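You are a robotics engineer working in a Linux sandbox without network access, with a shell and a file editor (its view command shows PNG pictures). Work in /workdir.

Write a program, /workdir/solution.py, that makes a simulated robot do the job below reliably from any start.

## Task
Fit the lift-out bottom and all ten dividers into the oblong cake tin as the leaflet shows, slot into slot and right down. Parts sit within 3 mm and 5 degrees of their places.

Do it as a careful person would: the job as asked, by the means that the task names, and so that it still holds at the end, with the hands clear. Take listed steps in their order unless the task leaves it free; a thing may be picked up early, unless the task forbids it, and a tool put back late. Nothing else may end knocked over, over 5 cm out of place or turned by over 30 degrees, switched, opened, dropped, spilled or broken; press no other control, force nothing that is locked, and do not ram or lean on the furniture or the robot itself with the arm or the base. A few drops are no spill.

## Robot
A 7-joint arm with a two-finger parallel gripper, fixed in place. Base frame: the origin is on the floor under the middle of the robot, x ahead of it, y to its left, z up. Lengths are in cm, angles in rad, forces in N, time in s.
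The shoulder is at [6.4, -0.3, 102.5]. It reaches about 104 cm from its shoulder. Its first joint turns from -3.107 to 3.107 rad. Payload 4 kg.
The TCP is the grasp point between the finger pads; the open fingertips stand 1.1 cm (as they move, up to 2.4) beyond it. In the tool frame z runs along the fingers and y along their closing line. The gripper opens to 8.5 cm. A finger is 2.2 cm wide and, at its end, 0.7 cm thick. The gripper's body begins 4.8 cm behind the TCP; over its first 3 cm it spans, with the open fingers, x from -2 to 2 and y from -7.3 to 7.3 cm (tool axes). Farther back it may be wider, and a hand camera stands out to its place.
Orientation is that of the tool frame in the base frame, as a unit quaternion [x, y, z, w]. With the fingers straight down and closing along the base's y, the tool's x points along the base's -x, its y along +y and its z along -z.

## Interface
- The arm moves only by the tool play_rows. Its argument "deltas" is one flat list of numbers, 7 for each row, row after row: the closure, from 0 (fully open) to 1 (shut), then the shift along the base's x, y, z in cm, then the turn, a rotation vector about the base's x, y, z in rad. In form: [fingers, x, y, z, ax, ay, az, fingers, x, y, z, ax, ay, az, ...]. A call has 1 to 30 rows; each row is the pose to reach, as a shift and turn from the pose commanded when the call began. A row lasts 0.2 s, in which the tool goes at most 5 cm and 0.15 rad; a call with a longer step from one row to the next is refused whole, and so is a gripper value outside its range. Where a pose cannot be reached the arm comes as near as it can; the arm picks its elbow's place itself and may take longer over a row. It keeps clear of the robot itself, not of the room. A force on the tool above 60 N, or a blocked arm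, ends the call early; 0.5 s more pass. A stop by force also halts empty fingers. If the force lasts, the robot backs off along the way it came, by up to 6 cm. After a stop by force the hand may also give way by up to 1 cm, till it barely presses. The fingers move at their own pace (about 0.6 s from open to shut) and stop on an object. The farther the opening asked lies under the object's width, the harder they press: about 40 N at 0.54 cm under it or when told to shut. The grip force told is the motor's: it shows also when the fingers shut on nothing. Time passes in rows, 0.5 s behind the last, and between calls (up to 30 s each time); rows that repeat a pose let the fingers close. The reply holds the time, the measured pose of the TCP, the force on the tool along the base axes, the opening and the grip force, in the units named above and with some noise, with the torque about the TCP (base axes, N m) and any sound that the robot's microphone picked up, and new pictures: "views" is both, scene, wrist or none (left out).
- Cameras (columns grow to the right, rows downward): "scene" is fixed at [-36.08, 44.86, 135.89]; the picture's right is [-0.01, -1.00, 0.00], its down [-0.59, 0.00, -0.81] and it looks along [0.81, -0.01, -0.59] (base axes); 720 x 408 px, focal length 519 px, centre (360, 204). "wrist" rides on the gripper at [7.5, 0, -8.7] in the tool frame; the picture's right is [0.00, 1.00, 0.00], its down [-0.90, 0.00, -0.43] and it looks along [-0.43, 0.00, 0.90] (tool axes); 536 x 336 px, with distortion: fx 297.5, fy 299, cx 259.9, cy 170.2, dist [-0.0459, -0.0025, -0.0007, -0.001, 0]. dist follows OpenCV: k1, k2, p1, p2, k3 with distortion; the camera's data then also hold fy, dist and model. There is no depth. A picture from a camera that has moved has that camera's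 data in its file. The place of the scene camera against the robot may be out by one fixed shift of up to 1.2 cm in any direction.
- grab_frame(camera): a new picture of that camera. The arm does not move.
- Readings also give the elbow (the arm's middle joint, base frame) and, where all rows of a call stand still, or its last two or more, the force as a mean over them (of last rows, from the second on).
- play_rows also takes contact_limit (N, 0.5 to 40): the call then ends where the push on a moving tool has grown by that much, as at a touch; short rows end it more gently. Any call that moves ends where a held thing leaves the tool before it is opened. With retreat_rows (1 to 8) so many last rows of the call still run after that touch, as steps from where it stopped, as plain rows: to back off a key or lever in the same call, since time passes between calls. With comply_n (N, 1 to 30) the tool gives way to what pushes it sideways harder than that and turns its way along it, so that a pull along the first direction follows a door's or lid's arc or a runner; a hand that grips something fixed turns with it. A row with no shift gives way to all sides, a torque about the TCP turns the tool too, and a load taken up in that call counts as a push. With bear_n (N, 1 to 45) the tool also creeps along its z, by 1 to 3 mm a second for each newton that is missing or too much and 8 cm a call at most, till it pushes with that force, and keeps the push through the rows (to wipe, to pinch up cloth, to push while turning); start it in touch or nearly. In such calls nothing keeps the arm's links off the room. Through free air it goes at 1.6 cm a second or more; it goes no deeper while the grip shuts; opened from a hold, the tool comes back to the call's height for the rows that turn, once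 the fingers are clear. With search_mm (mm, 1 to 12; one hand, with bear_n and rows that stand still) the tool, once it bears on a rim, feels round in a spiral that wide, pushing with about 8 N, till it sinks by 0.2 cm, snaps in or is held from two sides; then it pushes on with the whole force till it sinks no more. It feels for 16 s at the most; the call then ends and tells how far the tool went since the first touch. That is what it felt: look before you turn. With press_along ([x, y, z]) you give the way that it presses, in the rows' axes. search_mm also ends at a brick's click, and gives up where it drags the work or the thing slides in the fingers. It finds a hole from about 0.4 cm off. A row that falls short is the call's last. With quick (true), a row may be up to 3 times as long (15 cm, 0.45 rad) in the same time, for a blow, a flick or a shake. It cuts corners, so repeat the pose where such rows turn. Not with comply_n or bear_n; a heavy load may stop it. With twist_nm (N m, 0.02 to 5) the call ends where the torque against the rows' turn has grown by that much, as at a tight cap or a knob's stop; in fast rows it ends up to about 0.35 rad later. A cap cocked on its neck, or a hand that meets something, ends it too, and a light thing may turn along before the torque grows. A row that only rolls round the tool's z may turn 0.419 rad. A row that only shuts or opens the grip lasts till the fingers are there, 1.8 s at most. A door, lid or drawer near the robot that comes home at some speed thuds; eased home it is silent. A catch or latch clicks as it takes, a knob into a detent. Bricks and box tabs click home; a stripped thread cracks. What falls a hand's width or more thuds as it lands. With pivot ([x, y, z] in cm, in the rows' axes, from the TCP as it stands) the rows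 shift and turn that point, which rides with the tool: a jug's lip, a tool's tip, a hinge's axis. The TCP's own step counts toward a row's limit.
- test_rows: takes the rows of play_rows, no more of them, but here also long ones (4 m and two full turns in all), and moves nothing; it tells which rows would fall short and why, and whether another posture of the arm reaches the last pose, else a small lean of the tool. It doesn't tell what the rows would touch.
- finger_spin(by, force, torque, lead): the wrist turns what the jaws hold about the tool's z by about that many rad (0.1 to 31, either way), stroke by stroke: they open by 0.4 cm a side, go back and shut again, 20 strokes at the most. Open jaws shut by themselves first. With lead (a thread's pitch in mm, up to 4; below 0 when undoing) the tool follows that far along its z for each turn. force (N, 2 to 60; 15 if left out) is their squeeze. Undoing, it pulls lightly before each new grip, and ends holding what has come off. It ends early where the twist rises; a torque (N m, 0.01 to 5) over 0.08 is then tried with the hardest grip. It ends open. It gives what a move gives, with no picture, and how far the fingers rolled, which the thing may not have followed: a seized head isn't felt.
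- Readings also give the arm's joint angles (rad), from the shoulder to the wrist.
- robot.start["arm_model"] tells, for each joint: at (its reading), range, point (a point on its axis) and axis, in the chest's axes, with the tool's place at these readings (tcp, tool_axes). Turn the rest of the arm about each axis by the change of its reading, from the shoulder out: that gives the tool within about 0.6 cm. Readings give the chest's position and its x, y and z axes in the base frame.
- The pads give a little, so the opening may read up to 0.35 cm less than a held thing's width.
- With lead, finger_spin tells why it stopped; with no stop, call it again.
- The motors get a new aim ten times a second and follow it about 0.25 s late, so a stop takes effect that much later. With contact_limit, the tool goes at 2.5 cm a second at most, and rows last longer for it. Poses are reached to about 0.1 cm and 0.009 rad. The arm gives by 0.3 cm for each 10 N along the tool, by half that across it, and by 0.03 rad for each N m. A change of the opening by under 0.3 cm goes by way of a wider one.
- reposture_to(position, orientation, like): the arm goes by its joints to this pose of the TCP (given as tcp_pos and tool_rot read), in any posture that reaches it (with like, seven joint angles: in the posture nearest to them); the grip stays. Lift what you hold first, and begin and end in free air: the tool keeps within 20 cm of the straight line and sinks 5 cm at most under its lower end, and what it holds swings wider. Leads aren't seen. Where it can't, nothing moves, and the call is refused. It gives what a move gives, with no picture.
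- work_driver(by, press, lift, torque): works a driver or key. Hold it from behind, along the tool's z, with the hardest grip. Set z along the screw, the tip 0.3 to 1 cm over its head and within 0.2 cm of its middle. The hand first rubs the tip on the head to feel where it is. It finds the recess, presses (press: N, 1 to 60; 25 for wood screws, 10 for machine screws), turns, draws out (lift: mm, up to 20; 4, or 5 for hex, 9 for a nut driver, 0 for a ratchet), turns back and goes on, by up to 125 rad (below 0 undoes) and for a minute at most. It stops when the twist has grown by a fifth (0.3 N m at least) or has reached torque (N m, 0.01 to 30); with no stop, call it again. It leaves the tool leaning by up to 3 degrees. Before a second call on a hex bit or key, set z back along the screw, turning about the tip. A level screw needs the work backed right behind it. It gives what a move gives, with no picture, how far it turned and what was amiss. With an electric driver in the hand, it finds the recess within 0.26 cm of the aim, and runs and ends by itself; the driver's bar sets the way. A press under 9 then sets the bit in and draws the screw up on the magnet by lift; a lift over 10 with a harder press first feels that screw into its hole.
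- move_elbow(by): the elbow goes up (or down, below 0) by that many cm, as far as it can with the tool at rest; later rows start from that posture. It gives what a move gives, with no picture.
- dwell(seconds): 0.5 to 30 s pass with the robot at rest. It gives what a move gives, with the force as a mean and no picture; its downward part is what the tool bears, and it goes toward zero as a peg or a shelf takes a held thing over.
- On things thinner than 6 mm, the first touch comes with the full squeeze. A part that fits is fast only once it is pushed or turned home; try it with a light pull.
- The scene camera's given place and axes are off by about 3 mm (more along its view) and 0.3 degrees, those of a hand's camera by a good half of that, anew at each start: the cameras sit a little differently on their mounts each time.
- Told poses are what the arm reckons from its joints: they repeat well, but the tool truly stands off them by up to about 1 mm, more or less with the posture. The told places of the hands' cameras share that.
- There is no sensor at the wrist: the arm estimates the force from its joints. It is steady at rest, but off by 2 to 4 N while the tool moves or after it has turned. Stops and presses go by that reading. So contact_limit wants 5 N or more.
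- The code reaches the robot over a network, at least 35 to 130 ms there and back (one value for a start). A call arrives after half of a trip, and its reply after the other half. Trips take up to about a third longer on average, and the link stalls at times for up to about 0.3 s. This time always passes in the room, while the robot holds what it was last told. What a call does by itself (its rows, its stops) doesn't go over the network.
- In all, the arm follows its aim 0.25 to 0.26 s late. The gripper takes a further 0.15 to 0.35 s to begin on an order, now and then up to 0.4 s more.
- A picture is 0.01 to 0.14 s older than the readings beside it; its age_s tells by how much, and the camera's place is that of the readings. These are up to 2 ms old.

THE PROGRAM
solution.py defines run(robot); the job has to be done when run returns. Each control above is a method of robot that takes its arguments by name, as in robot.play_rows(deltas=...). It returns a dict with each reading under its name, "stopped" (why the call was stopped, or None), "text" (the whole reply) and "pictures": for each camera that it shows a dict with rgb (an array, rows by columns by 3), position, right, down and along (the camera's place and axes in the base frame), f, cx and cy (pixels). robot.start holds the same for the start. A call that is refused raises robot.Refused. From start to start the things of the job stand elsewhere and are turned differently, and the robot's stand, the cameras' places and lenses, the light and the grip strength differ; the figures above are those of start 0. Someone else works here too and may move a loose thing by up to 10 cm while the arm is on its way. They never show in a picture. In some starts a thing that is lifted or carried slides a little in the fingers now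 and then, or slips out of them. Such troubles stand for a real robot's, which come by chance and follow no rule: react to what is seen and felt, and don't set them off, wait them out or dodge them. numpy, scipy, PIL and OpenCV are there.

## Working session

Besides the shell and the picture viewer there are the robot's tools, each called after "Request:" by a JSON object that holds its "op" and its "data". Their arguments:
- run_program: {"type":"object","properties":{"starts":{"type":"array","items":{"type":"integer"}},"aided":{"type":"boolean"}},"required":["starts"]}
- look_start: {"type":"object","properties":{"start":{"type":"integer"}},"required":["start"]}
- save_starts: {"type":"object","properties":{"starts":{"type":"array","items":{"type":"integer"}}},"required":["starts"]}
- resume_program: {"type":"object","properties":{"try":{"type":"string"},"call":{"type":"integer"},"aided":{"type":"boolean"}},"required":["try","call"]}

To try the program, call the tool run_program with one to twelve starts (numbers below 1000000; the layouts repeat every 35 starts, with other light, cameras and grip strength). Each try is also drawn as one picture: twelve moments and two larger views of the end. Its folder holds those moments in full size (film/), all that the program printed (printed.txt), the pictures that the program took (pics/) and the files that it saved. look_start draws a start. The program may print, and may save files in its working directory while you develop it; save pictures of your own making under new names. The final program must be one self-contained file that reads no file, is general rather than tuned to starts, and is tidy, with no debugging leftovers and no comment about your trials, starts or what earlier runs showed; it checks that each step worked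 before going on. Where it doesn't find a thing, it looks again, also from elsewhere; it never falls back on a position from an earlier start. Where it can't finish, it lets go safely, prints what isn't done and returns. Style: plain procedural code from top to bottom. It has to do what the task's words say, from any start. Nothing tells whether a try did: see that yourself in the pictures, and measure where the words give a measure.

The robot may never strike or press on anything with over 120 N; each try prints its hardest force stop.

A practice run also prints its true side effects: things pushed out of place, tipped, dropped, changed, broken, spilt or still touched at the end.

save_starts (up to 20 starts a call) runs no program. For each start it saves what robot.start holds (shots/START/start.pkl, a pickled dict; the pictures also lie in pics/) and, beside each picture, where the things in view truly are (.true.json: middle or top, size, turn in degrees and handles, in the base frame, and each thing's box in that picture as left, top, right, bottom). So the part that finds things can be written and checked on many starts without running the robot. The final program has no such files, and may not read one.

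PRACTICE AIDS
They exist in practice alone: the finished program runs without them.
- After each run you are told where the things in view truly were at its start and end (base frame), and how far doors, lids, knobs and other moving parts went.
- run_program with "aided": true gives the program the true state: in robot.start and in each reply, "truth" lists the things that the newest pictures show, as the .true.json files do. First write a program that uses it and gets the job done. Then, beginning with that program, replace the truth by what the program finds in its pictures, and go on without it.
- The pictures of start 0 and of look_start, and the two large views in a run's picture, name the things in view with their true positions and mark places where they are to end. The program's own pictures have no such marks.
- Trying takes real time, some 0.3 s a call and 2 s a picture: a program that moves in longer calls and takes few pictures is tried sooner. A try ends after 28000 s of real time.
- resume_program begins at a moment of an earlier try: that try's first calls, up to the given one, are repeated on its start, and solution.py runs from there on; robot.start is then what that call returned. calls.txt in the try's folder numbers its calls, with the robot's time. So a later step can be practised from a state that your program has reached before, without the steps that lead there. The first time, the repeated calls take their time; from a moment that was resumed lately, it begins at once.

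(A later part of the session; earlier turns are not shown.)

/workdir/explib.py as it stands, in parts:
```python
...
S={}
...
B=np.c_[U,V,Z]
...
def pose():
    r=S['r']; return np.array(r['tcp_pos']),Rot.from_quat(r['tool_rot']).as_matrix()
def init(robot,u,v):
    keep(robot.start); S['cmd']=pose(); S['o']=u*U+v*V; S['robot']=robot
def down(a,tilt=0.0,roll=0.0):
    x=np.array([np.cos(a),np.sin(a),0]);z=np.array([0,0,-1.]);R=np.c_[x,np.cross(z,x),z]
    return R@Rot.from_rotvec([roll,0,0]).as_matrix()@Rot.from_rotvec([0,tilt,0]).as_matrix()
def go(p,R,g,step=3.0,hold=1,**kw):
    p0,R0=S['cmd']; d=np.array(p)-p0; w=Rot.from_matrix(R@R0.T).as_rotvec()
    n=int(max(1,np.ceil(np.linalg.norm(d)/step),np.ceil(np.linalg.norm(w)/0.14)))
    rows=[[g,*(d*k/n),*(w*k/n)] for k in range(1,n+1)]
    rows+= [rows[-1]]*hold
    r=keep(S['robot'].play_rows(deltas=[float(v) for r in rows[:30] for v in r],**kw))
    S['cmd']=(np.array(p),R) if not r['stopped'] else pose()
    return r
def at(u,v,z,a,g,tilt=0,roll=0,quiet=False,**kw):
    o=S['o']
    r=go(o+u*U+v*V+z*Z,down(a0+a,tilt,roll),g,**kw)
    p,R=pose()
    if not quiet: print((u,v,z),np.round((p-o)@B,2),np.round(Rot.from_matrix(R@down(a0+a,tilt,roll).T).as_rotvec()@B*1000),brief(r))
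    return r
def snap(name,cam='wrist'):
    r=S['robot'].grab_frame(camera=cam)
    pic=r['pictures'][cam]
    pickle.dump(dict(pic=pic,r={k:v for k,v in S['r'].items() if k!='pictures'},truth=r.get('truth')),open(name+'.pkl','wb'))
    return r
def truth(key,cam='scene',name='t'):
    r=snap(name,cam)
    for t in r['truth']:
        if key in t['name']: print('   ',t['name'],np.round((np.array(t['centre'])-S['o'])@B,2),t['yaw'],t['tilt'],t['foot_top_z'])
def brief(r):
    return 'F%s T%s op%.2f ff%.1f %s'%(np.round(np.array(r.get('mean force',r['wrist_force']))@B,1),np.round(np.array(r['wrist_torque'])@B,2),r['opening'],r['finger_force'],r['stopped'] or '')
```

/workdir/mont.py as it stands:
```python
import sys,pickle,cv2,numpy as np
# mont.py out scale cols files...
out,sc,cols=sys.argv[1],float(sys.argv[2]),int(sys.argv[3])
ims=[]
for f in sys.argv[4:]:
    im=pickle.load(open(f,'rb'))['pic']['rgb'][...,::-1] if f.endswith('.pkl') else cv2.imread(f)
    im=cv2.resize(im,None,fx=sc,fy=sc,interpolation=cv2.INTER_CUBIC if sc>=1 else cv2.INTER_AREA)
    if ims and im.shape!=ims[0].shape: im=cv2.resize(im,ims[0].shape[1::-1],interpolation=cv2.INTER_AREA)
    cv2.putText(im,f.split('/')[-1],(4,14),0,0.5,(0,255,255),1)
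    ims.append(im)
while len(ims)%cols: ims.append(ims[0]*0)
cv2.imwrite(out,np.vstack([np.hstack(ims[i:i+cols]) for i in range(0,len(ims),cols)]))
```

Request:
{"op": "run_program", "data": {"starts": [3], "aided": true}}

```text
start 3: the program ran to its end; ended at 73 s after 57 calls; force stops 0; side effects: none; picture: runs/006_start3/film.png
truly, at the start (base frame, cm): lift-out bottom middle [35.7, 37.1, 77.1], turned -45.0 degrees; long divider middle [23.8, 63.1, 76.2], turned 45.0 degrees; long divider middle [26.8, 60.2, 76.2], turned 45.0 degrees; long divider middle [29.8, 57.2, 76.2], turned 45.0 degrees; short divider middle [52.0, 15.9, 76.2], turned -45.0 degrees; short divider middle [55.2, 19.1, 76.2], turned -45.0 degrees; short divider middle [58.3, 22.3, 76.2], turned -45.0 degrees; short divider middle [61.5, 25.5, 76.2], turned -45.0 degrees; short divider middle [64.7, 28.6, 76.2], turned -45.0 degrees; short divider middle [67.9, 31.8, 76.2], turned -45.0 degrees; short divider middle [71.1, 35.0, 76.2], turned -45.0 degrees; divider board middle [44.9, 42.1, 74.3], turned -45.0 degrees; oblong cake tin middle [48.6, 50.1, 76.4], turned -45.0 degrees
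truly, at the end (base frame, cm): lift-out bottom middle [35.7, 37.1, 77.1], turned -45.0 degrees; long divider middle [23.8, 63.1, 76.2], turned 45.0 degrees; long divider middle [26.8, 60.2, 76.2], turned 45.0 degrees; long divider middle [29.8, 57.2, 76.2], turned 45.0 degrees; short divider middle [52.0, 15.9, 76.2], turned -45.0 degrees; short divider middle [55.2, 19.1, 76.2], turned -45.0 degrees; short divider middle [58.3, 22.3, 76.2], turned -45.0 degrees; short divider middle [61.5, 25.5, 76.2], turned -45.0 degrees; short divider middle [64.7, 28.6, 76.2], turned -45.0 degrees; short divider middle [67.9, 31.8, 76.2], turned -45.0 degrees; short divider middle [71.1, 35.0, 76.2], turned -45.0 degrees; divider board middle [44.9, 42.1, 74.3], turned -45.0 degrees; oblong cake tin middle [48.6, 50.1, 76.4], turned -45.0 degrees; folded grey t-shirt middle [78.6, 12.4, 74.0], turned -46.0 degrees; folded maroon t-shirt middle [78.3, 11.4, 76.1], turned -44.0 degrees; leaflet middle [71.9, 64.3, 86.3], turned -45.0 degrees
10.02  85.  ] [5. 2. 3.] F[-1.3  0.   1.1] T[-0.36 -0.06 -0.24] op1.68 ff0.1 
depth 2.4
(10.85, -10, 80.0) [10.8  -9.95 79.95] [0. 0. 2.] F[-1.8  1.8  0.4] T[-0.54 -0.01 -0.3 ] op1.68 ff0.1 
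(10.85, -10, 80.0) [10.8  -9.98 80.02] [ 2. -1.  0.] F[-1.4  1.8  0.8] T[-0.64  0.08 -0.39] op0.21 ff20.0 
(10.85, -10, 84.0) [10.84 -9.98 83.99] [-2.  1.  3.] F[-1.4  1.  -2.8] T[-0.4  -0.54 -0.15] op0.24 ff20.2 
    lift-out bottom [ -2.92 -10.09  80.5 ] -45.0 2 [77.0, 84.0]
(10.85, -10, 80.0) [10.86 -9.98 80.03] [-2. 12.  0.] F[-1.3  2.1 -0.6] T[-0.41  0.   -0.33] op0.21 ff19.5 
(10.85, -10, 80.0) [10.86 -9.99 79.94] [4. 0. 0.] F[-1.3  1.3  0.8] T[-0.32 -0.11 -0.26] op1.68 ff0.2 
depth 3.2
(10.85, -10, 79.2) [ 10.82 -10.03  79.2 ] [4. 0. 0.] F[-1.3  0.6  0.9] T[-0.11 -0.1  -0.15] op1.68 ff0.0 
(10.85, -10, 79.2) [ 10.82 -10.04  79.21] [ 2. -1.  0.] F[-1.3  0.5  1.2] T[-0.36 -0.09 -0.23] op0.21 ff19.9 
(10.85, -10, 83.2) [ 10.88 -10.01  83.2 ] [-1. -2.  3.] F[-1.2  0.9 -3.6] T[-0.35 -0.46 -0.54] op0.21 ff19.4 
    lift-out bottom [ -2.99 -10.02  80.8 ] -45.0 1 [77.7, 84.0]
(10.85, -10, 79.2) [10.83 -9.98 79.22] [ 0. 11.  0.] F[ 0.5  1.3 -1.3] T[-0.33  0.1  -0.34] op0.21 ff19.2 
(10.85, -10, 79.2) [10.81 -9.98 79.22] [-4.  2.  3.] F[0.2 0.5 0.3] T[-0.32  0.02 -0.12] op1.68 ff0.0 
depth 4.0
(10.85, -10, 78.4) [10.81 -9.98 78.36] [-4.  2.  3.] F[-0.5  0.2  1.3] T[-0.16 -0.04 -0.11] op1.68 ff0.0 
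(10.85, -10, 78.4) [10.81 -9.99 78.36] [-4.  2.  0.] F[-0.8  0.1  1.6] T[ 0.03 -0.07 -0.1 ] op0.21 ff19.8 
(10.85, -10, 82.4) [10.9  -9.98 82.38] [-3. -3.  2.] F[-0.7  0.3 -3. ] T[-0.31 -0.31  0.  ] op0.21 ff19.8 
    lift-out bottom [ -2.99 -10.02  80.9 ] -45.0 1 [77.7, 84.0]
(10.85, -10, 78.4) [10.83 -9.99 78.4 ] [-2. 12.  0.] F[-0.4  0.7 -0.3] T[-0.45  0.02 -0.21] op0.21 ff19.1 
(10.85, -10, 78.4) [10.81 -9.99 78.4 ] [ 4. -2.  0.] F[-0.7  0.7  0.6] T[-0.3   0.19 -0.19] op1.68 ff0.1 
depth 5.0
(10.85, -10, 77.4) [10.8  -9.98 77.37] [ 2. -1.  0.] F[-1.1  0.7  0.5] T[-0.5   0.15 -0.24] op1.68 ff0.1 
(10.85, -10, 77.4) [10.8  -9.98 77.36] [ 4. -2.  0.] F[-1.2  0.6  0.6] T[-0.4   0.14 -0.27] op0.21 ff19.1 
(10.85, -10, 81.4) [10.85 -9.99 81.39] [-1. -2.  0.] F[-1.2  1.  -4.1] T[-0.3  -0.39 -0.23] op0.21 ff20.2 
    lift-out bottom [ -2.99 -10.02  80.9 ] -45.0 1 [77.8, 84.0]
(10.85, -10, 77.4) [10.82 -9.94 77.42] [1. 8. 3.] F[-0.6  2.3 -0.1] T[-0.76 -0.1  -0.11] op0.21 ff20.2 
(10.85, -10, 77.4) [10.81 -9.94 77.4 ] [-1.  3.  3.] F[-1.   2.4  1.1] T[-0.67  0.01 -0.21] op1.68 ff0.1
```

```bash
cd /workdir; D=$(ls -d runs/* | tail -1); cut -c1-230 $D/printed.txt
```

```text
(-3, 0, 95) [-3.04  0.05 94.95] [-0. -4.  1.] F[-1.4  1.1  0.1] T[-0.35 -0.34 -0.17] op1.68 ff0.2 
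(-3, 0, 95) [-3.03  0.03 94.94] [-3.  3.  0.] F[-1.5  0.4  1. ] T[-0.21 -0.13 -0.26] op1.68 ff0.1 
(-3, 0, 95) [-2.97 -0.   94.99] [-3.  3.  0.] F[-1.2  0.4  1.4] T[-0.22 -0.05 -0.21] op1.68 ff0.1 
(-3, 0, 95) [-2.98 -0.01 94.97] [-3.  3.  0.] F[-1.3  0.3  1.5] T[-0.23 -0.05 -0.22] op1.68 ff0.1 
(-3, 0, 95) [-2.98 -0.01 94.98] [-3.  3.  0.] F[-1.3  0.3  1.4] T[-0.25 -0.08 -0.2 ] op1.68 ff0.1 
(-2.98, 0, 95) [-2.97 -0.   94.98] [-3.  3.  0.] F[-1.4  0.4  1.4] T[-0.25 -0.05 -0.17] op1.68 ff0.0 
(-2.96, 0, 95) [-2.97 -0.   94.98] [-3.  3.  0.] F[-1.3  0.4  1.4] T[-0.28 -0.01 -0.18] op1.68 ff0.1 
(-2.94, 0, 95) [-2.98 -0.01 94.98] [-3.  3.  0.] F[-1.4  0.6  1.4] T[-0.26 -0.04 -0.2 ] op1.68 ff0.1 
(-2.92, 0, 95) [-2.97 -0.   94.98] [-3.  3.  0.] F[-1.5  0.5  1.2] T[-0.25  0.   -0.19] op1.68 ff0.1 
(-2.9, 0, 95) [-2.88 -0.02 94.98] [-3.  3.  0.] F[-1.7  0.6  1.4] T[-0.29  0.05 -0.16] op1.68 ff0.0 
(-2.88, 0, 95) [-2.88 -0.03 94.98] [-3.  3.  0.] F[-1.6  0.5  1.6] T[-0.25  0.07 -0.21] op1.68 ff0.0 
(-2.86, 0, 95) [-2.88 -0.03 94.97] [-3.  3.  0.] F[-1.6  0.6  1.5] T[-0.27  0.04 -0.22] op1.68 ff0.0 
(-2.84, 0, 95) [-2.89 -0.02 94.98] [-3.  3.  0.] F[-1.4  0.6  1.4] T[-0.27  0.04 -0.24] op1.68 ff0.1 
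(-2.8699999999999997, 0, 95) [-2.89 -0.02 94.98] [-3.  3.  0.] F[-1.6  0.6  1.3] T[-0.28  0.03 -0.25] op1.68 ff0.1 
(-2.9, 0, 95) [-2.89 -0.02 94.98] [-3.  3.  0.] F[-1.6  0.6  1.4] T[-0.28  0.   -0.25] op1.68 ff0.0 
(-2.9299999999999997, 0, 95) [-2.98  0.01 94.98] [-3.  3.  0.] F[-0.9  0.5  1.2] T[-0.23  0.02 -0.25] op1.68 ff0.0 
(-2.96, 0, 95) [-2.98  0.02 94.98] [-3.  3.  0.] F[-1.1  0.7  1.1] T[-0.25 -0.01 -0.22] op1.68 ff0.1 
(-2.9899999999999998, 0, 95) [-2.98  0.02 94.99] [-3.  3.  0.] F[-1.3  0.6  1. ] T[-0.25 -0.01 -0.18] op1.68 ff0.0 
(-3, 0, 95) [-2.98  0.02 94.98] [-3.  3. -2.] F[-1.3  0.6  1.1] T[-0.27 -0.04 -0.14] op1.68 ff0.2 
(-3, 0, 95) [-2.98  0.02 94.98] [-3.  3. -4.] F[-1.3  0.5  1. ] T[-0.27 -0.1  -0.13] op1.68 ff0.0 
(-3, 0, 95) [-2.98  0.02 94.98] [-3.  3. -6.] F[-1.3  0.6  0.9] T[-0.27 -0.08 -0.12] op1.68 ff0.0 
(-3, 0, 95) [-2.98  0.02 94.99] [-3.  3. -8.] F[-1.3  0.5  1.1] T[-0.21 -0.06 -0.11] op1.68 ff0.0 
(-3, 0, 95) [-2.97  0.01 94.99] [-3.  3. -1.] F[-1.3  0.6  0.9] T[-0.28  0.03  0.01] op1.68 ff0.0 
(-3, 0, 95) [-3.03  0.01 95.03] [ 3. -0.  2.] F[-0.5  0.9  1.1] T[-0.4   0.18 -0.19] op1.68 ff0.0 
(-3, 0, 95) [-3.01  0.01 95.  ] [-2.  0.  0.] F[-0.5  1.1  1.1] T[-0.44  0.24 -0.22] op1.68 ff0.0 
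(-3, 0, 95) [-3.01  0.01 95.01] [-5.  0.  0.] F[-0.6  1.   1.1] T[-0.41  0.21 -0.19] op1.68 ff0.1 
(-3, 0, 95) [-3.03 -0.   95.03] [ 2. -4.  3.] F[-1.1  0.5  0.4] T[-0.36  0.08 -0.27] op1.68 ff0.0 
(-3, 0, 95) [-3.02  0.   95.01] [-1. -2.  3.] F[-0.9  0.4  0.6] T[-0.33  0.07 -0.28] op1.68 ff0.1 
(10.85, -10, 85) [ 10.79 -10.02  85.  ] [5. 2. 3.] F[-1.3  0.   1.1] T[-0.36 -0.06 -0.24] op1.68 ff0.1 
depth 2.4
(10.85, -10, 80.0) [10.8  -9.95 79.95] [0. 0. 2.] F[-1.8  1.8  0.4] T[-0.54 -0.01 -0.3 ] op1.68 ff0.1 
(10.85, -10, 80.0) [10.8  -9.98 80.02] [ 2. -1.  0.] F[-1.4  1.8  0.8] T[-0.64  0.08 -0.39] op0.21 ff20.0 
(10.85, -10, 84.0) [10.84 -9.98 83.99] [-2.  1.  3.] F[-1.4  1.  -2.8] T[-0.4  -0.54 -0.15] op0.24 ff20.2 
    lift-out bottom [ -2.92 -10.09  80.5 ] -45.0 2 [77.0, 84.0]
(10.85, -10, 80.0) [10.86 -9.98 80.03] [-2. 12.  0.] F[-1.3  2.1 -0.6] T[-0.41  0.   -0.33] op0.21 ff19.5 
(10.85, -10, 80.0) [10.86 -9.99 79.94] [4. 0. 0.] F[-1.3  1.3  0.8] T[-0.32 -0.11 -0.26] op1.68 ff0.2 
depth 3.2
(10.85, -10, 79.2) [ 10.82 -10.03  79.2 ] [4. 0. 0.] F[-1.3  0.6  0.9] T[-0.11 -0.1  -0.15] op1.68 ff0.0 
(10.85, -10, 79.2) [ 10.82 -10.04  79.21] [ 2. -1.  0.] F[-1.3  0.5  1.2] T[-0.36 -0.09 -0.23] op0.21 ff19.9 
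(10.85, -10, 83.2) [ 10.88 -10.01  83.2 ] [-1. -2.  3.] F[-1.2  0.9 -3.6] T[-0.35 -0.46 -0.54] op0.21 ff19.4 
    lift-out bottom [ -2.99 -10.02  80.8 ] -45.0 1 [77.7, 84.0]
(10.85, -10, 79.2) [10.83 -9.98 79.22] [ 0. 11.  0.] F[ 0.5  1.3 -1.3] T[-0.33  0.1  -0.34] op0.21 ff19.2 
(10.85, -10, 79.2) [10.81 -9.98 79.22] [-4.  2.  3.] F[0.2 0.5 0.3] T[-0.32  0.02 -0.12] op1.68 ff0.0 
depth 4.0
(10.85, -10, 78.4) [10.81 -9.98 78.36] [-4.  2.  3.] F[-0.5  0.2  1.3] T[-0.16 -0.04 -0.11] op1.68 ff0.0 
(10.85, -10, 78.4) [10.81 -9.99 78.36] [-4.  2.  0.] F[-0.8  0.1  1.6] T[ 0.03 -0.07 -0.1 ] op0.21 ff19.8 
(10.85, -10, 82.4) [10.9  -9.98 82.38] [-3. -3.  2.] F[-0.7  0.3 -3. ] T[-0.31 -0.31  0.  ] op0.21 ff19.8 
    lift-out bottom [ -2.99 -10.02  80.9 ] -45.0 1 [77.7, 84.0]
(10.85, -10, 78.4) [10.83 -9.99 78.4 ] [-2. 12.  0.] F[-0.4  0.7 -0.3] T[-0.45  0.02 -0.21] op0.21 ff19.1 
(10.85, -10, 78.4) [10.81 -9.99 78.4 ] [ 4. -2.  0.] F[-0.7  0.7  0.6] T[-0.3   0.19 -0.19] op1.68 ff0.1 
depth 5.0
(10.85, -10, 77.4) [10.8  -9.98 77.37] [ 2. -1.  0.] F[-1.1  0.7  0.5] T[-0.5   0.15 -0.24] op1.68 ff0.1 
(10.85, -10, 77.4) [10.8  -9.98 77.36] [ 4. -2.  0.] F[-1.2  0.6  0.6] T[-0.4   0.14 -0.27] op0.21 ff19.1 
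(10.85, -10, 81.4) [10.85 -9.99 81.39] [-1. -2.  0.] F[-1.2  1.  -4.1] T[-0.3  -0.39 -0.23] op0.21 ff20.2 
    lift-out bottom [ -2.99 -10.02  80.9 ] -45.0 1 [77.8, 84.0]
(10.85, -10, 77.4) [10.82 -9.94 77.42] [1. 8. 3.] F[-0.6  2.3 -0.1] T[-0.76 -0.1  -0.11] op0.21 ff20.2 
(10.85, -10, 77.4) [10.81 -9.94 77.4 ] [-1.  3.  3.] F[-1.   2.4  1.1] T[-0.67  0.01 -0.21] op1.68 ff0.1 
```

```bash
cd /workdir; cat explib.py > solution.py; cat >> solution.py <<'EOF'
def run(robot):
    init(robot,2,61.5)
    q=dict(quiet=True)
    at(-3,0,95,pi,0.8,**q)
    u=-3+13.85; TV=8.3
    at(u,-10,85,pi/2,0.8,**q)
    z=82.4-3.3
    at(u,-10,z,pi/2,0.8,**q)
    at(u,-10,z,pi/2,1,hold=4,**q)
    at(u,-10,z+6,pi/2,1,step=1,**q)
    at(u,TV,z+6,pi/2,1,step=1.5,hold=3); snap('b0'); truth('bottom',name='b0s')
    at(u,TV,z+5,pi/2,1,step=1.5,hold=3); snap('b1')
    at(u,TV,z+2.1,pi/2,1,step=0.3,hold=2,contact_limit=8); snap('b2'); truth('bottom',name='b2s')
    at(u,TV,z+2.1,pi/2,0.87,hold=4); snap('b3'); truth('bottom',name='b3s')
    at(u,TV,86,pi/2,0.8,**q)
    at(-3,TV,92,pi/2,0.8,**q); snap('b4')
    at(-6,TV,88,pi,0.8,**q); snap('b5')
    for i,(ru,tv) in enumerate(zip((-21.4,-25.6,-29.8),(3.9,0,-3.9))):
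        print('long',i)
        z=78.2+2.4-2.5
        at(ru,0,85,pi/2,0.8,**q); snap('l%d_0'%i)
        at(ru,0,z,pi/2,0.8,**q)
        at(ru,0,z,pi/2,1,hold=4); snap('l%d_1'%i)
        at(ru,0,z+8,pi/2,1,step=1.5,**q)
        at(-3,TV+tv,z+8,pi,1,hold=3); snap('l%d_2'%i)
        at(-3,TV+tv,z+6.3,pi,1,hold=3,**q)
        for dz in (4.5,3,1.5,0.3):
            r=at(-3,TV+tv,z+dz,pi,1,step=0.3,hold=2,contact_limit=8)
            if r['stopped']: break
        snap('l%d_3'%i)
        p=(pose()[0]-S['o'])@B
        at(*p,pi,0.85,hold=3,**q)
        at(p[0],p[1],86,pi,0.85,**q)
    truth('long',name='ls')
    at(-3,TV,92,pi/2,0.8,**q); snap('l4')
    for i in range(4):
        print('short',i)
        rv=-13.5+4.5*i; tu=-3-10.5+3.5*i
        z=78.2+2.4-2.5
        at(23.5-1.95,rv,85,pi,0.8,**q); snap('s%d_0'%i)
        at(23.5-1.95,rv,z,pi,0.8,**q)
        at(23.5-1.95,rv,z,pi,1,hold=4); snap('s%d_1'%i)
        at(23.5-1.95,rv,z+8,pi,1,step=1.5,**q)
        if i==0: snap('s0_ss','scene')
        at(tu,TV+1.95,z+8,pi/2,1,hold=3); snap('s%d_2'%i)
        at(tu,TV+1.95,z+4.8,pi/2,1,hold=3,**q); snap('s%d_3'%i)
        for dz in (3,1.5,0.3):
            r=at(tu,TV+1.95,z+dz,pi/2,1,step=0.3,hold=2,contact_limit=8)
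            if r['stopped']: break
        snap('s%d_4'%i)
        p=(pose()[0]-S['o'])@B
        at(*p,pi/2,0.85,hold=3,**q)
        at(p[0],p[1],86,pi/2,0.85,**q)
    at(-3,TV,92,pi/2,0.8,**q); snap('e0')
    truth('',name='es')
EOF
```

```text
(no output)
```

Request:
{"op": "run_program", "data": {"starts": [3], "aided": true}}

```text
start 3: the program ran to its end; ended at 199 s after 140 calls; force stops 0; side effects: none; picture: runs/007_start3/film.png
truly, at the start (base frame, cm): lift-out bottom middle [35.7, 37.1, 77.1], turned -45.0 degrees; long divider middle [23.8, 63.1, 76.2], turned 45.0 degrees; long divider middle [26.8, 60.2, 76.2], turned 45.0 degrees; long divider middle [29.8, 57.2, 76.2], turned 45.0 degrees; short divider middle [52.0, 15.9, 76.2], turned -45.0 degrees; short divider middle [55.2, 19.1, 76.2], turned -45.0 degrees; short divider middle [58.3, 22.3, 76.2], turned -45.0 degrees; short divider middle [61.5, 25.5, 76.2], turned -45.0 degrees; short divider middle [64.7, 28.6, 76.2], turned -45.0 degrees; short divider middle [67.9, 31.8, 76.2], turned -45.0 degrees; short divider middle [71.1, 35.0, 76.2], turned -45.0 degrees; divider board middle [44.9, 42.1, 74.3], turned -45.0 degrees; oblong cake tin middle [48.6, 50.1, 76.4], turned -45.0 degrees
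truly, at the end (base frame, cm): lift-out bottom middle [48.8, 50.0, 77.4], turned -45.0 degrees; long divider middle [46.0, 47.3, 76.7], turned 135.0 degrees; long divider middle [48.7, 50.1, 76.7], turned 135.0 degrees; long divider middle [51.5, 52.9, 76.7], turned 135.0 degrees; short divider middle [41.2, 57.5, 76.7], turned -135.0 degrees; short divider middle [43.7, 55.1, 76.7], turned -135.0 degrees; short divider middle [46.2, 52.6, 76.7], turned -135.0 degrees; short divider middle [48.7, 50.1, 76.7], turned -135.0 degrees; short divider middle [64.7, 28.6, 76.2], turned -45.0 degrees; short divider middle [67.9, 31.8, 76.2], turned -45.0 degrees; short divider middle [71.1, 35.0, 76.2], turned -45.0 degrees; oblong cake tin middle [48.7, 50.0, 76.4], turned -45.0 degrees; divider board middle [44.9, 42.1, 74.3], turned -45.0 degrees; leaflet middle [71.9, 64.3, 86.3], turned -45.0 degrees
.0 
(-10.0, 10.25, 86.10000000000001) [-10.03  10.28  86.07] [ 2. -1. -1.] F[ 0.3  0.3 -0.4] T[-0.02 -0.08  0.13] op0.21 ff19.0 
(-10.0, 10.25, 81.10000000000001) [-9.97 10.26 81.09] [ 2. -1.  0.] F[-1.1 -2.4  1.1] T[ 0.43 -0.3  -0.03] op0.21 ff18.7 
(-10.0, 10.25, 79.60000000000001) [-9.99 10.23 79.57] [ 2. -1. -1.] F[-0.7  1.3  0.8] T[-0.33 -0.23  0.06] op0.21 ff18.5 
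(-10.0, 10.25, 78.4) [-10.02  10.27  78.6 ] [ 2. -1.  0.] F[ 0.9 -0.4  1.7] T[-0.05  0.33 -0.06] op0.21 ff18.6 
short 2
(21.55, -4.5, 78.10000000000001) [21.5  -4.52 78.07] [ 2.  1. -3.] F[ 2.2 -1.4 -1.6] T[0.47 0.23 0.15] op0.21 ff18.8 
(-6.5, 10.25, 86.10000000000001) [-6.45 10.24 86.09] [-1. -2.  0.] F[ 0.6  0.  -2.8] T[ 0.13  0.24 -0.04] op0.21 ff18.9 
(-6.5, 10.25, 81.10000000000001) [-6.46 10.25 81.07] [-1. -2.  0.] F[ 1.6 -0.2  1. ] T[-0.19  0.19 -0.05] op0.21 ff18.8 
(-6.5, 10.25, 79.60000000000001) [-6.48 10.29 79.58] [-1. -2.  3.] F[-0.4 -0.3 -0.2] T[ 0.06  0.08 -0.04] op0.21 ff19.2 
(-6.5, 10.25, 78.4) [-6.5  10.28 78.55] [-1. -2.  0.] F[-0.9 -1.   2.2] T[ 0.04 -0.18 -0.01] op0.21 ff19.2 
short 3
(21.55, 0.0, 78.10000000000001) [21.56  0.   78.1 ] [-1. -3. -0.] F[-1.9 -1.8 -1. ] T[ 0.63 -0.5   0.15] op0.21 ff19.2 
(-3.0, 10.25, 86.10000000000001) [-2.98 10.24 86.08] [0. 0. 3.] F[-0.5  0.6 -0.4] T[ 0.06 -0.08  0.07] op0.21 ff18.7 
(-3.0, 10.25, 81.10000000000001) [-2.97 10.26 81.05] [0. 0. 3.] F[ 0.3 -0.6  1.1] T[0.32 0.22 0.02] op0.21 ff19.2 
(-3.0, 10.25, 79.60000000000001) [-2.95 10.26 79.56] [0. 0. 3.] F[ 1.4 -0.4  0.5] T[-0.13  0.21  0.31] op0.21 ff19.1 
(-3.0, 10.25, 78.4) [-2.98 10.26 78.6 ] [-2.  1.  3.] F[-0.1 -0.2  2.2] T[-0.28  0.13 -0.03] op0.21 ff18.9 
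    lift-out bottom [-2.85  8.36 77.4 ] -45.0 0 [74.5, 80.3]
    long divider [-2.92  4.47 76.7 ] 135.0 0 [74.7, 78.7]
    long divider [-2.99  8.36 76.7 ] 135.0 0 [74.7, 78.7]
    long divider [-2.99 12.32 76.7 ] 135.0 0 [74.7, 78.7]
    short divider [-13.53   8.29  76.7 ] -135.0 0 [74.7, 78.7]
    short divider [-10.06   8.36  76.7 ] -135.0 0 [74.7, 78.7]
    short divider [-6.53  8.36 76.7 ] -135.0 0 [74.7, 78.7]
    short divider [-2.99  8.36 76.7 ] -135.0 0 [74.7, 78.7]
    short divider [23.53  4.47 76.2 ] -45.0 0 [74.2, 78.2]
    short divider [23.53  9.   76.2 ] -45.0 0 [74.2, 78.2]
    short divider [23.53 13.52 76.2 ] -45.0 0 [74.2, 78.2]
    oblong cake tin [-2.92  8.29 76.4 ] -45.0 0 [74.2, 78.6]
    divider board [-0.02  0.02 74.3 ] -45.0 0 [73.0, 75.6]
    leaflet [ 3.37 34.81 86.3 ] -45.0 0 [73.0, 99.5]
```

```bash
cd /workdir; D=$(ls -d runs/* | tail -1); cut -c1-200 $D/printed.txt | sed 's/^([^)]*)//' | head -60;  python3 mont.py tmp/m.png 1.1 3 $D/{b1,b2,b4,b5,l0_1,l0_2,l4,s0_0,s0_1,s1_3,s3_2,e0}.pkl
```

```text
 [10.85  8.3  85.07] [-0. -6. -4.] F[-1.4  0.3 -2.1] T[-0.13 -0.53 -0.28] op0.21 ff19.9 
    lift-out bottom [-2.99  8.36 82.7 ] -45.0 1 [79.5, 85.9]
 [10.88  8.28 84.1 ] [ 1.  2. -3.] F[-1.6  0.3 -3.6] T[-0.23 -0.4  -0.32] op0.21 ff19.7 
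 [10.88  8.33 81.17] [ 0.  0. -3.] F[-0.3  0.4 -2.2] T[-0.06 -0.57  0.11] op0.21 ff20.3 
    lift-out bottom [-2.99  8.36 79.  ] -45.0 1 [75.8, 82.1]
 [10.88  8.32 81.16] [ 0.  0. -3.] F[-0.6  1.2 -0. ] T[-0.19 -0.16  0.27] op1.08 ff0.0 
    lift-out bottom [-2.85  8.36 77.4 ] -45.0 0 [74.5, 80.3]
long 0
 [-21.37   0.06  78.08] [-4. -0. -1.] F[0.1 0.6 3.2] T[-0.04 -0.02 -0.07] op0.21 ff19.1 
 [-2.94 12.23 86.08] [ 0.  4. -3.] F[0.1 0.6 1. ] T[-0.08 -0.16  0.17] op0.21 ff19.2 
 [-2.96 12.21 82.55] [ 0.  4. -3.] F[-0.5 -1.  -0.4] T[0.16 0.03 0.15] op0.21 ff18.8 
 [-2.98 12.17 81.11] [ 0.  4. -3.] F[0.7 1.1 0. ] T[-0.23  0.06 -0.08] op0.21 ff19.0 
 [-3.01 12.2  79.56] [ 0.  4. -3.] F[ 0.3  2.  -0.4] T[-0.23  0.09  0.1 ] op0.21 ff19.1 
 [-3.02 12.27 78.57] [ 2.  1. -3.] F[-0.2  0.2  2.5] T[-0.25 -0.21 -0.11] op0.21 ff19.9 
long 1
 [-25.55  -0.    78.06] [ 3.  1. -1.] F[-0.9 -1.5 -1.1] T[-0.09 -0.01 -0.09] op0.21 ff19.0 
 [-3.01  8.3  86.09] [ 3. -3. -2.] F[-0.4 -2.1 -0.9] T[ 0.16 -0.03 -0.01] op0.21 ff19.3 
 [-2.99  8.33 82.53] [ 2. -4. -3.] F[ 1.3  0.4 -0.4] T[-0.27  0.11 -0.02] op0.21 ff18.8 
 [-3.01  8.27 81.09] [ 3. -3. -2.] F[-0.1  0.2  0.5] T[ 0.02 -0.13  0.05] op0.21 ff19.8 
 [-3.02  8.29 79.59] [ 3. -3. -3.] F[ 0.5  1.  -0.2] T[-0.23  0.09 -0.07] op0.21 ff19.4 
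 [-3.04  8.4  78.53] [ 4. -0. -2.] F[ 1.4 -1.3  1.6] T[ 0.18  0.38 -0.05] op0.21 ff19.7 
long 2
 [-29.76   0.02  78.12] [ 0.  0. -1.] F[ 0.3 -1.7 -1.4] T[ 0.3   0.25 -0.05] op0.21 ff18.7 
 [-3.03  4.43 86.05] [ 6.  2. -0.] F[ 0.2 -0.7 -2. ] T[ 0.21 -0.06  0.1 ] op0.21 ff19.2 
 [-3.    4.41 82.56] [ 0.  0. -0.] F[-0.1 -1.8 -0.1] T[0.34 0.08 0.08] op0.21 ff19.1 
 [-2.98  4.36 81.06] [ 0.  0. -0.] F[ 0.   0.7 -0.5] T[ 0.07 -0.17 -0.01] op0.21 ff18.9 
 [-2.99  4.4  79.56] [ 0.  0. -0.] F[-0.5  0.5 -0.5] T[-0.28 -0.07 -0.11] op0.21 ff19.4 
 [-3.04  4.45 78.62] [ 1.  3. -0.] F[ 0.4 -0.3  2.9] T[0.16 0.15 0.07] op0.21 ff19.1 
    long divider [-3.06  4.47 76.7 ] 135.0 0 [74.7, 78.7]
    long divider [-2.99  8.36 76.7 ] 135.0 0 [74.7, 78.7]
    long divider [-2.92 12.25 76.7 ] 135.0 0 [74.7, 78.7]
    oblong cake tin [-2.92  8.29 76.4 ] -45.0 0 [74.2, 78.6]
short 0
 [ 21.49 -13.53  78.09] [ 3. -3. -0.] F[-0.4  1.7  0.8] T[-0.09  0.06 -0.07] op0.21 ff18.9 
 [-13.53  10.25  86.13] [ 0.  0. -4.] F[-0.7  3.  -0.6] T[-0.38  0.17 -0.12] op0.21 ff19.1 
 [-13.44  10.26  81.08] [ 0.  0. -4.] F[0.4 0.4 1. ] T[ 0.02 -0.06 -0.13] op0.21 ff18.6 
 [-13.5   10.24  79.59] [ 0.  0. -4.] F[-0.4 -0.4  0.3] T[-0.06 -0.13  0.12] op0.21 ff19.3 
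 [-13.48  10.26  78.56] [-4.  2. -1.] F[-0.4 -0.1  3.5] T[-0.05 -0.19 -0.02] op0.21 ff19.1 
short 1
 [21.54 -8.97 78.12] [ 4. -0. -3.] F[-0.2 -0.4 -1.6] T[ 0.31 -0.27  0.18] op0.21 ff19.0 
 [-10.03  10.28  86.07] [ 2. -1. -1.] F[ 0.3  0.3 -0.4] T[-0.02 -0.08  0.13] op0.21 ff19.0 
 [-9.97 10.26 81.09] [ 2. -1.  0.] F[-1.1 -2.4  1.1] T[ 0.43 -0.3  -0.03] op0.21 ff18.7 
 [-9.99 10.23 79.57] [ 2. -1. -1.] F[-0.7  1.3  0.8] T[-0.33 -0.23  0.06] op0.21 ff18.5 
 [-10.02  10.27  78.6 ] [ 2. -1.  0.] F[ 0.9 -0.4  1.7] T[-0.05  0.33 -0.06] op0.21 ff18.6 
short 2
 [21.5  -4.52 78.07] [ 2.  1. -3.] F[ 2.2 -1.4 -1.6] T[0.47 0.23 0.15] op0.21 ff18.8 
 [-6.45 10.24 86.09] [-1. -2.  0.] F[ 0.6  0.  -2.8] T[ 0.13  0.24 -0.04] op0.21 ff18.9 
 [-6.46 10.25 81.07] [-1. -2.  0.] F[ 1.6 -0.2  1. ] T[-0.19  0.19 -0.05] op0.21 ff18.8 
 [-6.48 10.29 79.58] [-1. -2.  3.] F[-0.4 -0.3 -0.2] T[ 0.06  0.08 -0.04] op0.21 ff19.2 
 [-6.5  10.28 78.55] [-1. -2.  0.] F[-0.9 -1.   2.2] T[ 0.04 -0.18 -0.01] op0.21 ff19.2 
short 3
 [21.56  0.   78.1 ] [-1. -3. -0.] F[-1.9 -1.8 -1. ] T[ 0.63 -0.5   0.15] op0.21 ff19.2 
 [-2.98 10.24 86.08] [0. 0. 3.] F[-0.5  0.6 -0.4] T[ 0.06 -0.08  0.07] op0.21 ff18.7 
 [-2.97 10.26 81.05] [0. 0. 3.] F[ 0.3 -0.6  1.1] T[0.32 0.22 0.02] op0.21 ff19.2 
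 [-2.95 10.26 79.56] [0. 0. 3.] F[ 1.4 -0.4  0.5] T[-0.13  0.21  0.31] op0.21 ff19.1 
 [-2.98 10.26 78.6 ] [-2.  1.  3.] F[-0.1 -0.2  2.2] T[-0.28  0.13 -0.03] op0.21 ff18.9 
    lift-out bottom [-2.85  8.36 77.4 ] -45.0 0 [74.5, 80.3]
    long divider [-2.92  4.47 76.7 ] 135.0 0 [74.7, 78.7]
    long divider [-2.99  8.36 76.7 ] 135.0 0 [74.7, 78.7]
    long divider [-2.99 12.32 76.7 ] 135.0 0 [74.7, 78.7]
```

View /workdir/tmp/m.png

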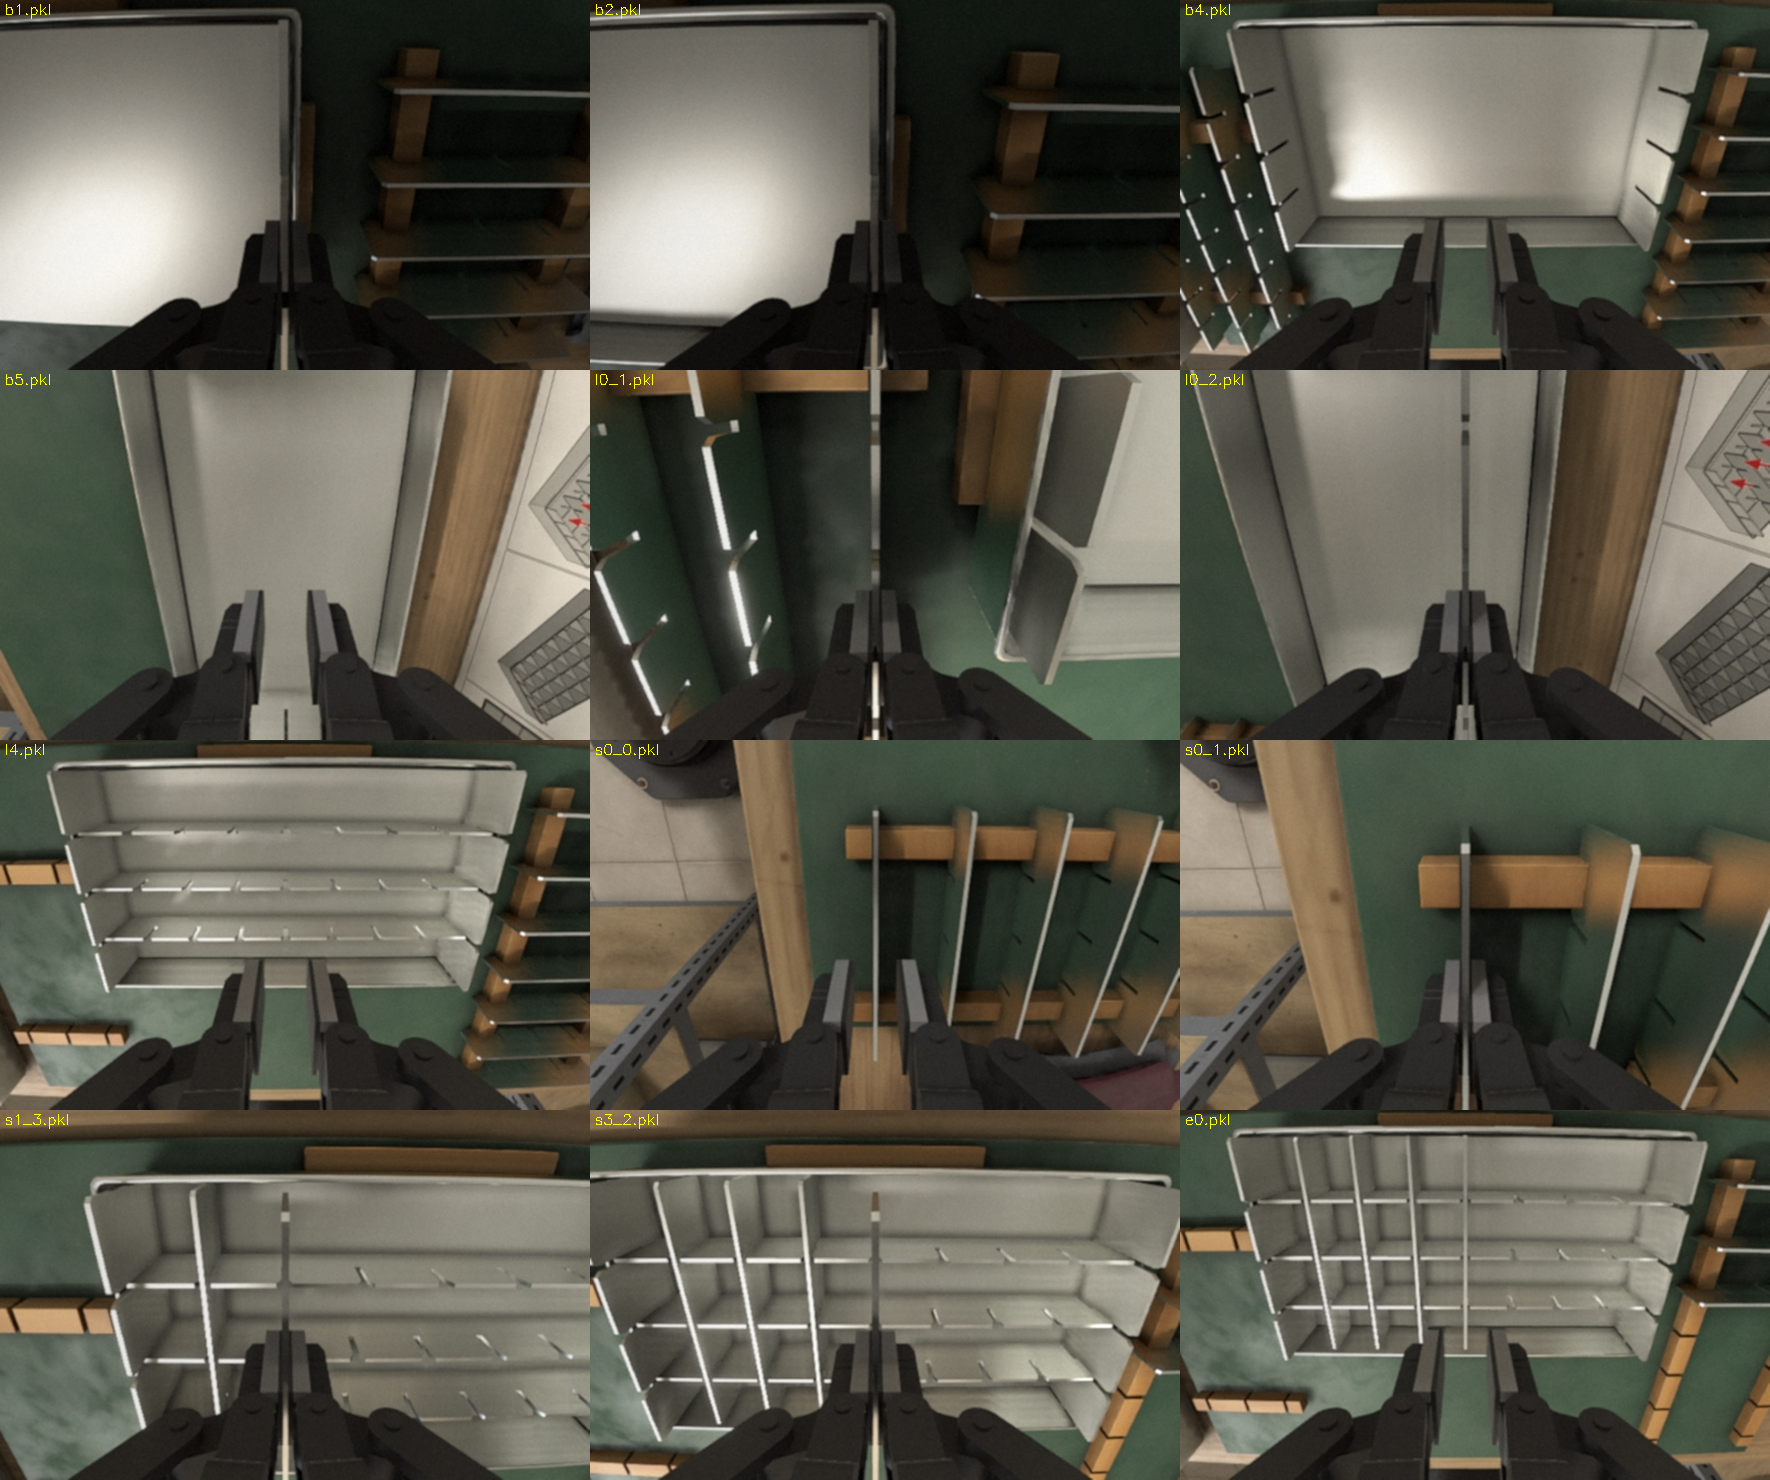

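```bash
cd /workdir; ls runs; cat runs/007_start3/calls.txt | head -8 | cut -c1-250
```

```text
002_start1
004_start3
005_start3
006_start3
007_start3
1 2.1 s play_rows
2 5.3 s play_rows
3 6.5 s play_rows
4 8.5 s play_rows
5 10.4 s play_rows
6 14.2 s play_rows
7 14.3 s grab_frame
8 14.3 s grab_frame
```

```bash
cd /workdir; cat >> explib.py <<'EOF'
SH=np.array([6.0,0,102.48]); ARM=73.2
def wristd(p,R): return np.linalg.norm(p-30.95*R[:,2]-SH)
def tool(top,a,gx,dep,tilt,roll,piv=2.0):
    """top: board coords of the top edge's middle (upright); finger tip centre at gx along, dep below; roll about a line piv below the top"""
    R0=down(a0+a); Rr=down(a0+a,0,roll); R=down(a0+a,tilt,roll)
    p=S['o']+B@np.array(top)+R0@[0,0,piv]+Rr@[gx,0,dep-piv]-2.4*R[:,2]
    return p,R
def needroll(top,a,gx,dep,tilt,piv):
    for r in np.arange(0,0.5,0.002):
        for s in (1,-1):
            if wristd(*tool(top,a,gx,dep,tilt,s*r,piv))<=ARM: return s*r
    return 0
def mv(top,a,gx,dep,tilt,g,piv=2.0,roll=None,quiet=True,**kw):
    if roll is None: roll=needroll(top,a,gx,dep,tilt,piv)
    p,R=tool(top,a,gx,dep,tilt,roll,piv)
    r=go(p,R,g,**kw); q,Q=pose()
    if not quiet or r['stopped'] or np.linalg.norm(q-p)>0.2: print('  ',np.round(top,1),'roll %.1f'%np.degrees(roll),np.round((q-p)@B,2),np.round(Rot.from_matrix(Q@R.T).as_rotvec()@B*1000),brief(r),'q4 %.2f'%r['joint angles'][3])
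    return r
def held(key,want,name='t',force=False):
    r=snap(name,'scene')
    c=[((np.array(t['centre'])-S['o'])@B-want,t) for t in r['truth'] if key in t['name']]
    if not c: print('   not seen');return None
    d,t=min(c,key=lambda x:np.linalg.norm(x[0]))
    if force or np.abs(d).max()>0.17 or t['tilt']>0 : print('    HELD',name,key,np.round(d,2),t['yaw'],t['tilt'],t['foot_top_z'],'op',S['r']['opening'])
    return d
EOF
cat explib.py > solution.py; cat >> solution.py <<'EOF'
def run(robot):
    s=[t for t in robot.start['truth'] if t['name']=='short divider'][0]
    c=np.array(s['centre'])@B
    U0=round((c[0]-23.5-2)/5)*5+2; V0=round((c[1]+13.5-61.5)/5)*5+61.5
    init(robot,U0,V0); print(U0,V0)
    q=dict(quiet=True); TV=8.3
    at(-3,-8,95,pi,0.8,**q)
    at(-3,-8,95,pi/2,0.8,**q)
    b=[t for t in robot.start['truth'] if 'bottom' in t['name']][0]; bc=(np.array(b['centre'])-S['o'])@B
    tl=0.08
    mv((bc[0]+13.85,bc[1],86),pi/2,0,3.3,tl,0.8)
    mv((bc[0]+13.85,bc[1],80),pi/2,0,3.3,tl,0.8)
    mv((bc[0]+13.85,bc[1],80),pi/2,0,3.3,tl,1,hold=4)
    mv((bc[0]+13.85,bc[1],86),pi/2,0,3.3,tl,1,step=1)
    u=10.85
    mv((u,TV,86),pi/2,0,3.3,tl,1,step=1.5,hold=2); held('bottom',(-3,TV,82.9),'b')
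    mv((u,TV,82.2),pi/2,0,3.3,tl,1,step=0.3,contact_limit=8)
    go(*S['cmd'],0.87,hold=4)
    mv((u,TV,88),pi/2,0,3.3,tl,0.87)
    for i,(ru,tv) in enumerate(zip((-21.4,-25.6,-29.8),(3.9,0,-3.9))):
        print('long',i); G=(0,2.0,0)
        mv((ru,0,85),pi/2,*G,0.8)
        mv((ru,0,78.2),pi/2,*G,0.8)
        mv((ru,0,78.2),pi/2,*G,1,hold=4)
        mv((ru,0,80.2),pi/2,*G,1,step=1)
        mv((ru,0,86.2),pi/2,*G,1,step=1.5); held('long',(ru,0,84.2),'l%da'%i)
        mv((-3,TV+tv,86.2),pi,*G,1,piv=1,hold=2); held('long',(-3,TV+tv,84.2),'l%db'%i); snap('l%dw'%i)
        for z in (84.6,82.7,81,78.6):
            r=mv((-3,TV+tv,z),pi,*G,1,piv=1,step=0.4,contact_limit=8,quiet=i>0)
            if r['stopped']: break
        go(*S['cmd'],0.85,hold=3)
        mv((-3,TV+tv,86),pi,*G,0.85,piv=1)
    for i in range(7):
        rv=-13.5+4.5*i; tu=-3-10.5+3.5*i
        for tl in np.arange(0.14,0.53,0.01):
            dep=2.0-1.35*tl
            gx=1.95+(dep+1.1*np.sin(tl))*np.tan(tl)/2
            G=(gx,dep,tl)
            if wristd(*tool((23.5,rv,80),0,*G,0))<ARM: break
        print('short',i,np.round(G,2))
        mv((23.5,rv,85),0,*G,0.8,piv=3.3)
        mv((23.5,rv,78.2),0,*G,0.8,piv=3.3,quiet=i<6)
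        mv((23.5,rv,78.2),0,*G,1,piv=3.3,hold=4,quiet=i<6); snap('s%dv'%i)
        if i==6:
            ro=needroll((23.5,rv,78.2),0,*G,3.3)
            for dz in (0.3,0.6,1.0,1.5): mv((23.5,rv,78.2+dz),0,*G,1,piv=3.3,hold=2,quiet=False)
        mv((23.5,rv,80.2),0,*G,1,piv=3.3,step=1)
        mv((23.5,rv,85),0,*G,1,piv=3.3,step=1.5); held('short',(23.5,rv,83),'s%da'%i)
        mv((tu,TV,85.2),pi/2,*G,1,hold=2); held('short',(tu,TV,83.2),'s%db'%i); snap('s%dw'%i)
        for z in (83,78.6):
            r=mv((tu,TV,z),pi/2,*G,1,step=0.4,contact_limit=8,quiet=i<6)
            if r['stopped']: break
        go(*S['cmd'],0.85,hold=3)
        mv((tu,TV,86),pi/2,*G,0.85)
    at(-3,0,92,pi/2,0.8,**q); snap('e0')
    truth('',name='es')
EOF
```

```text
(no output)
```

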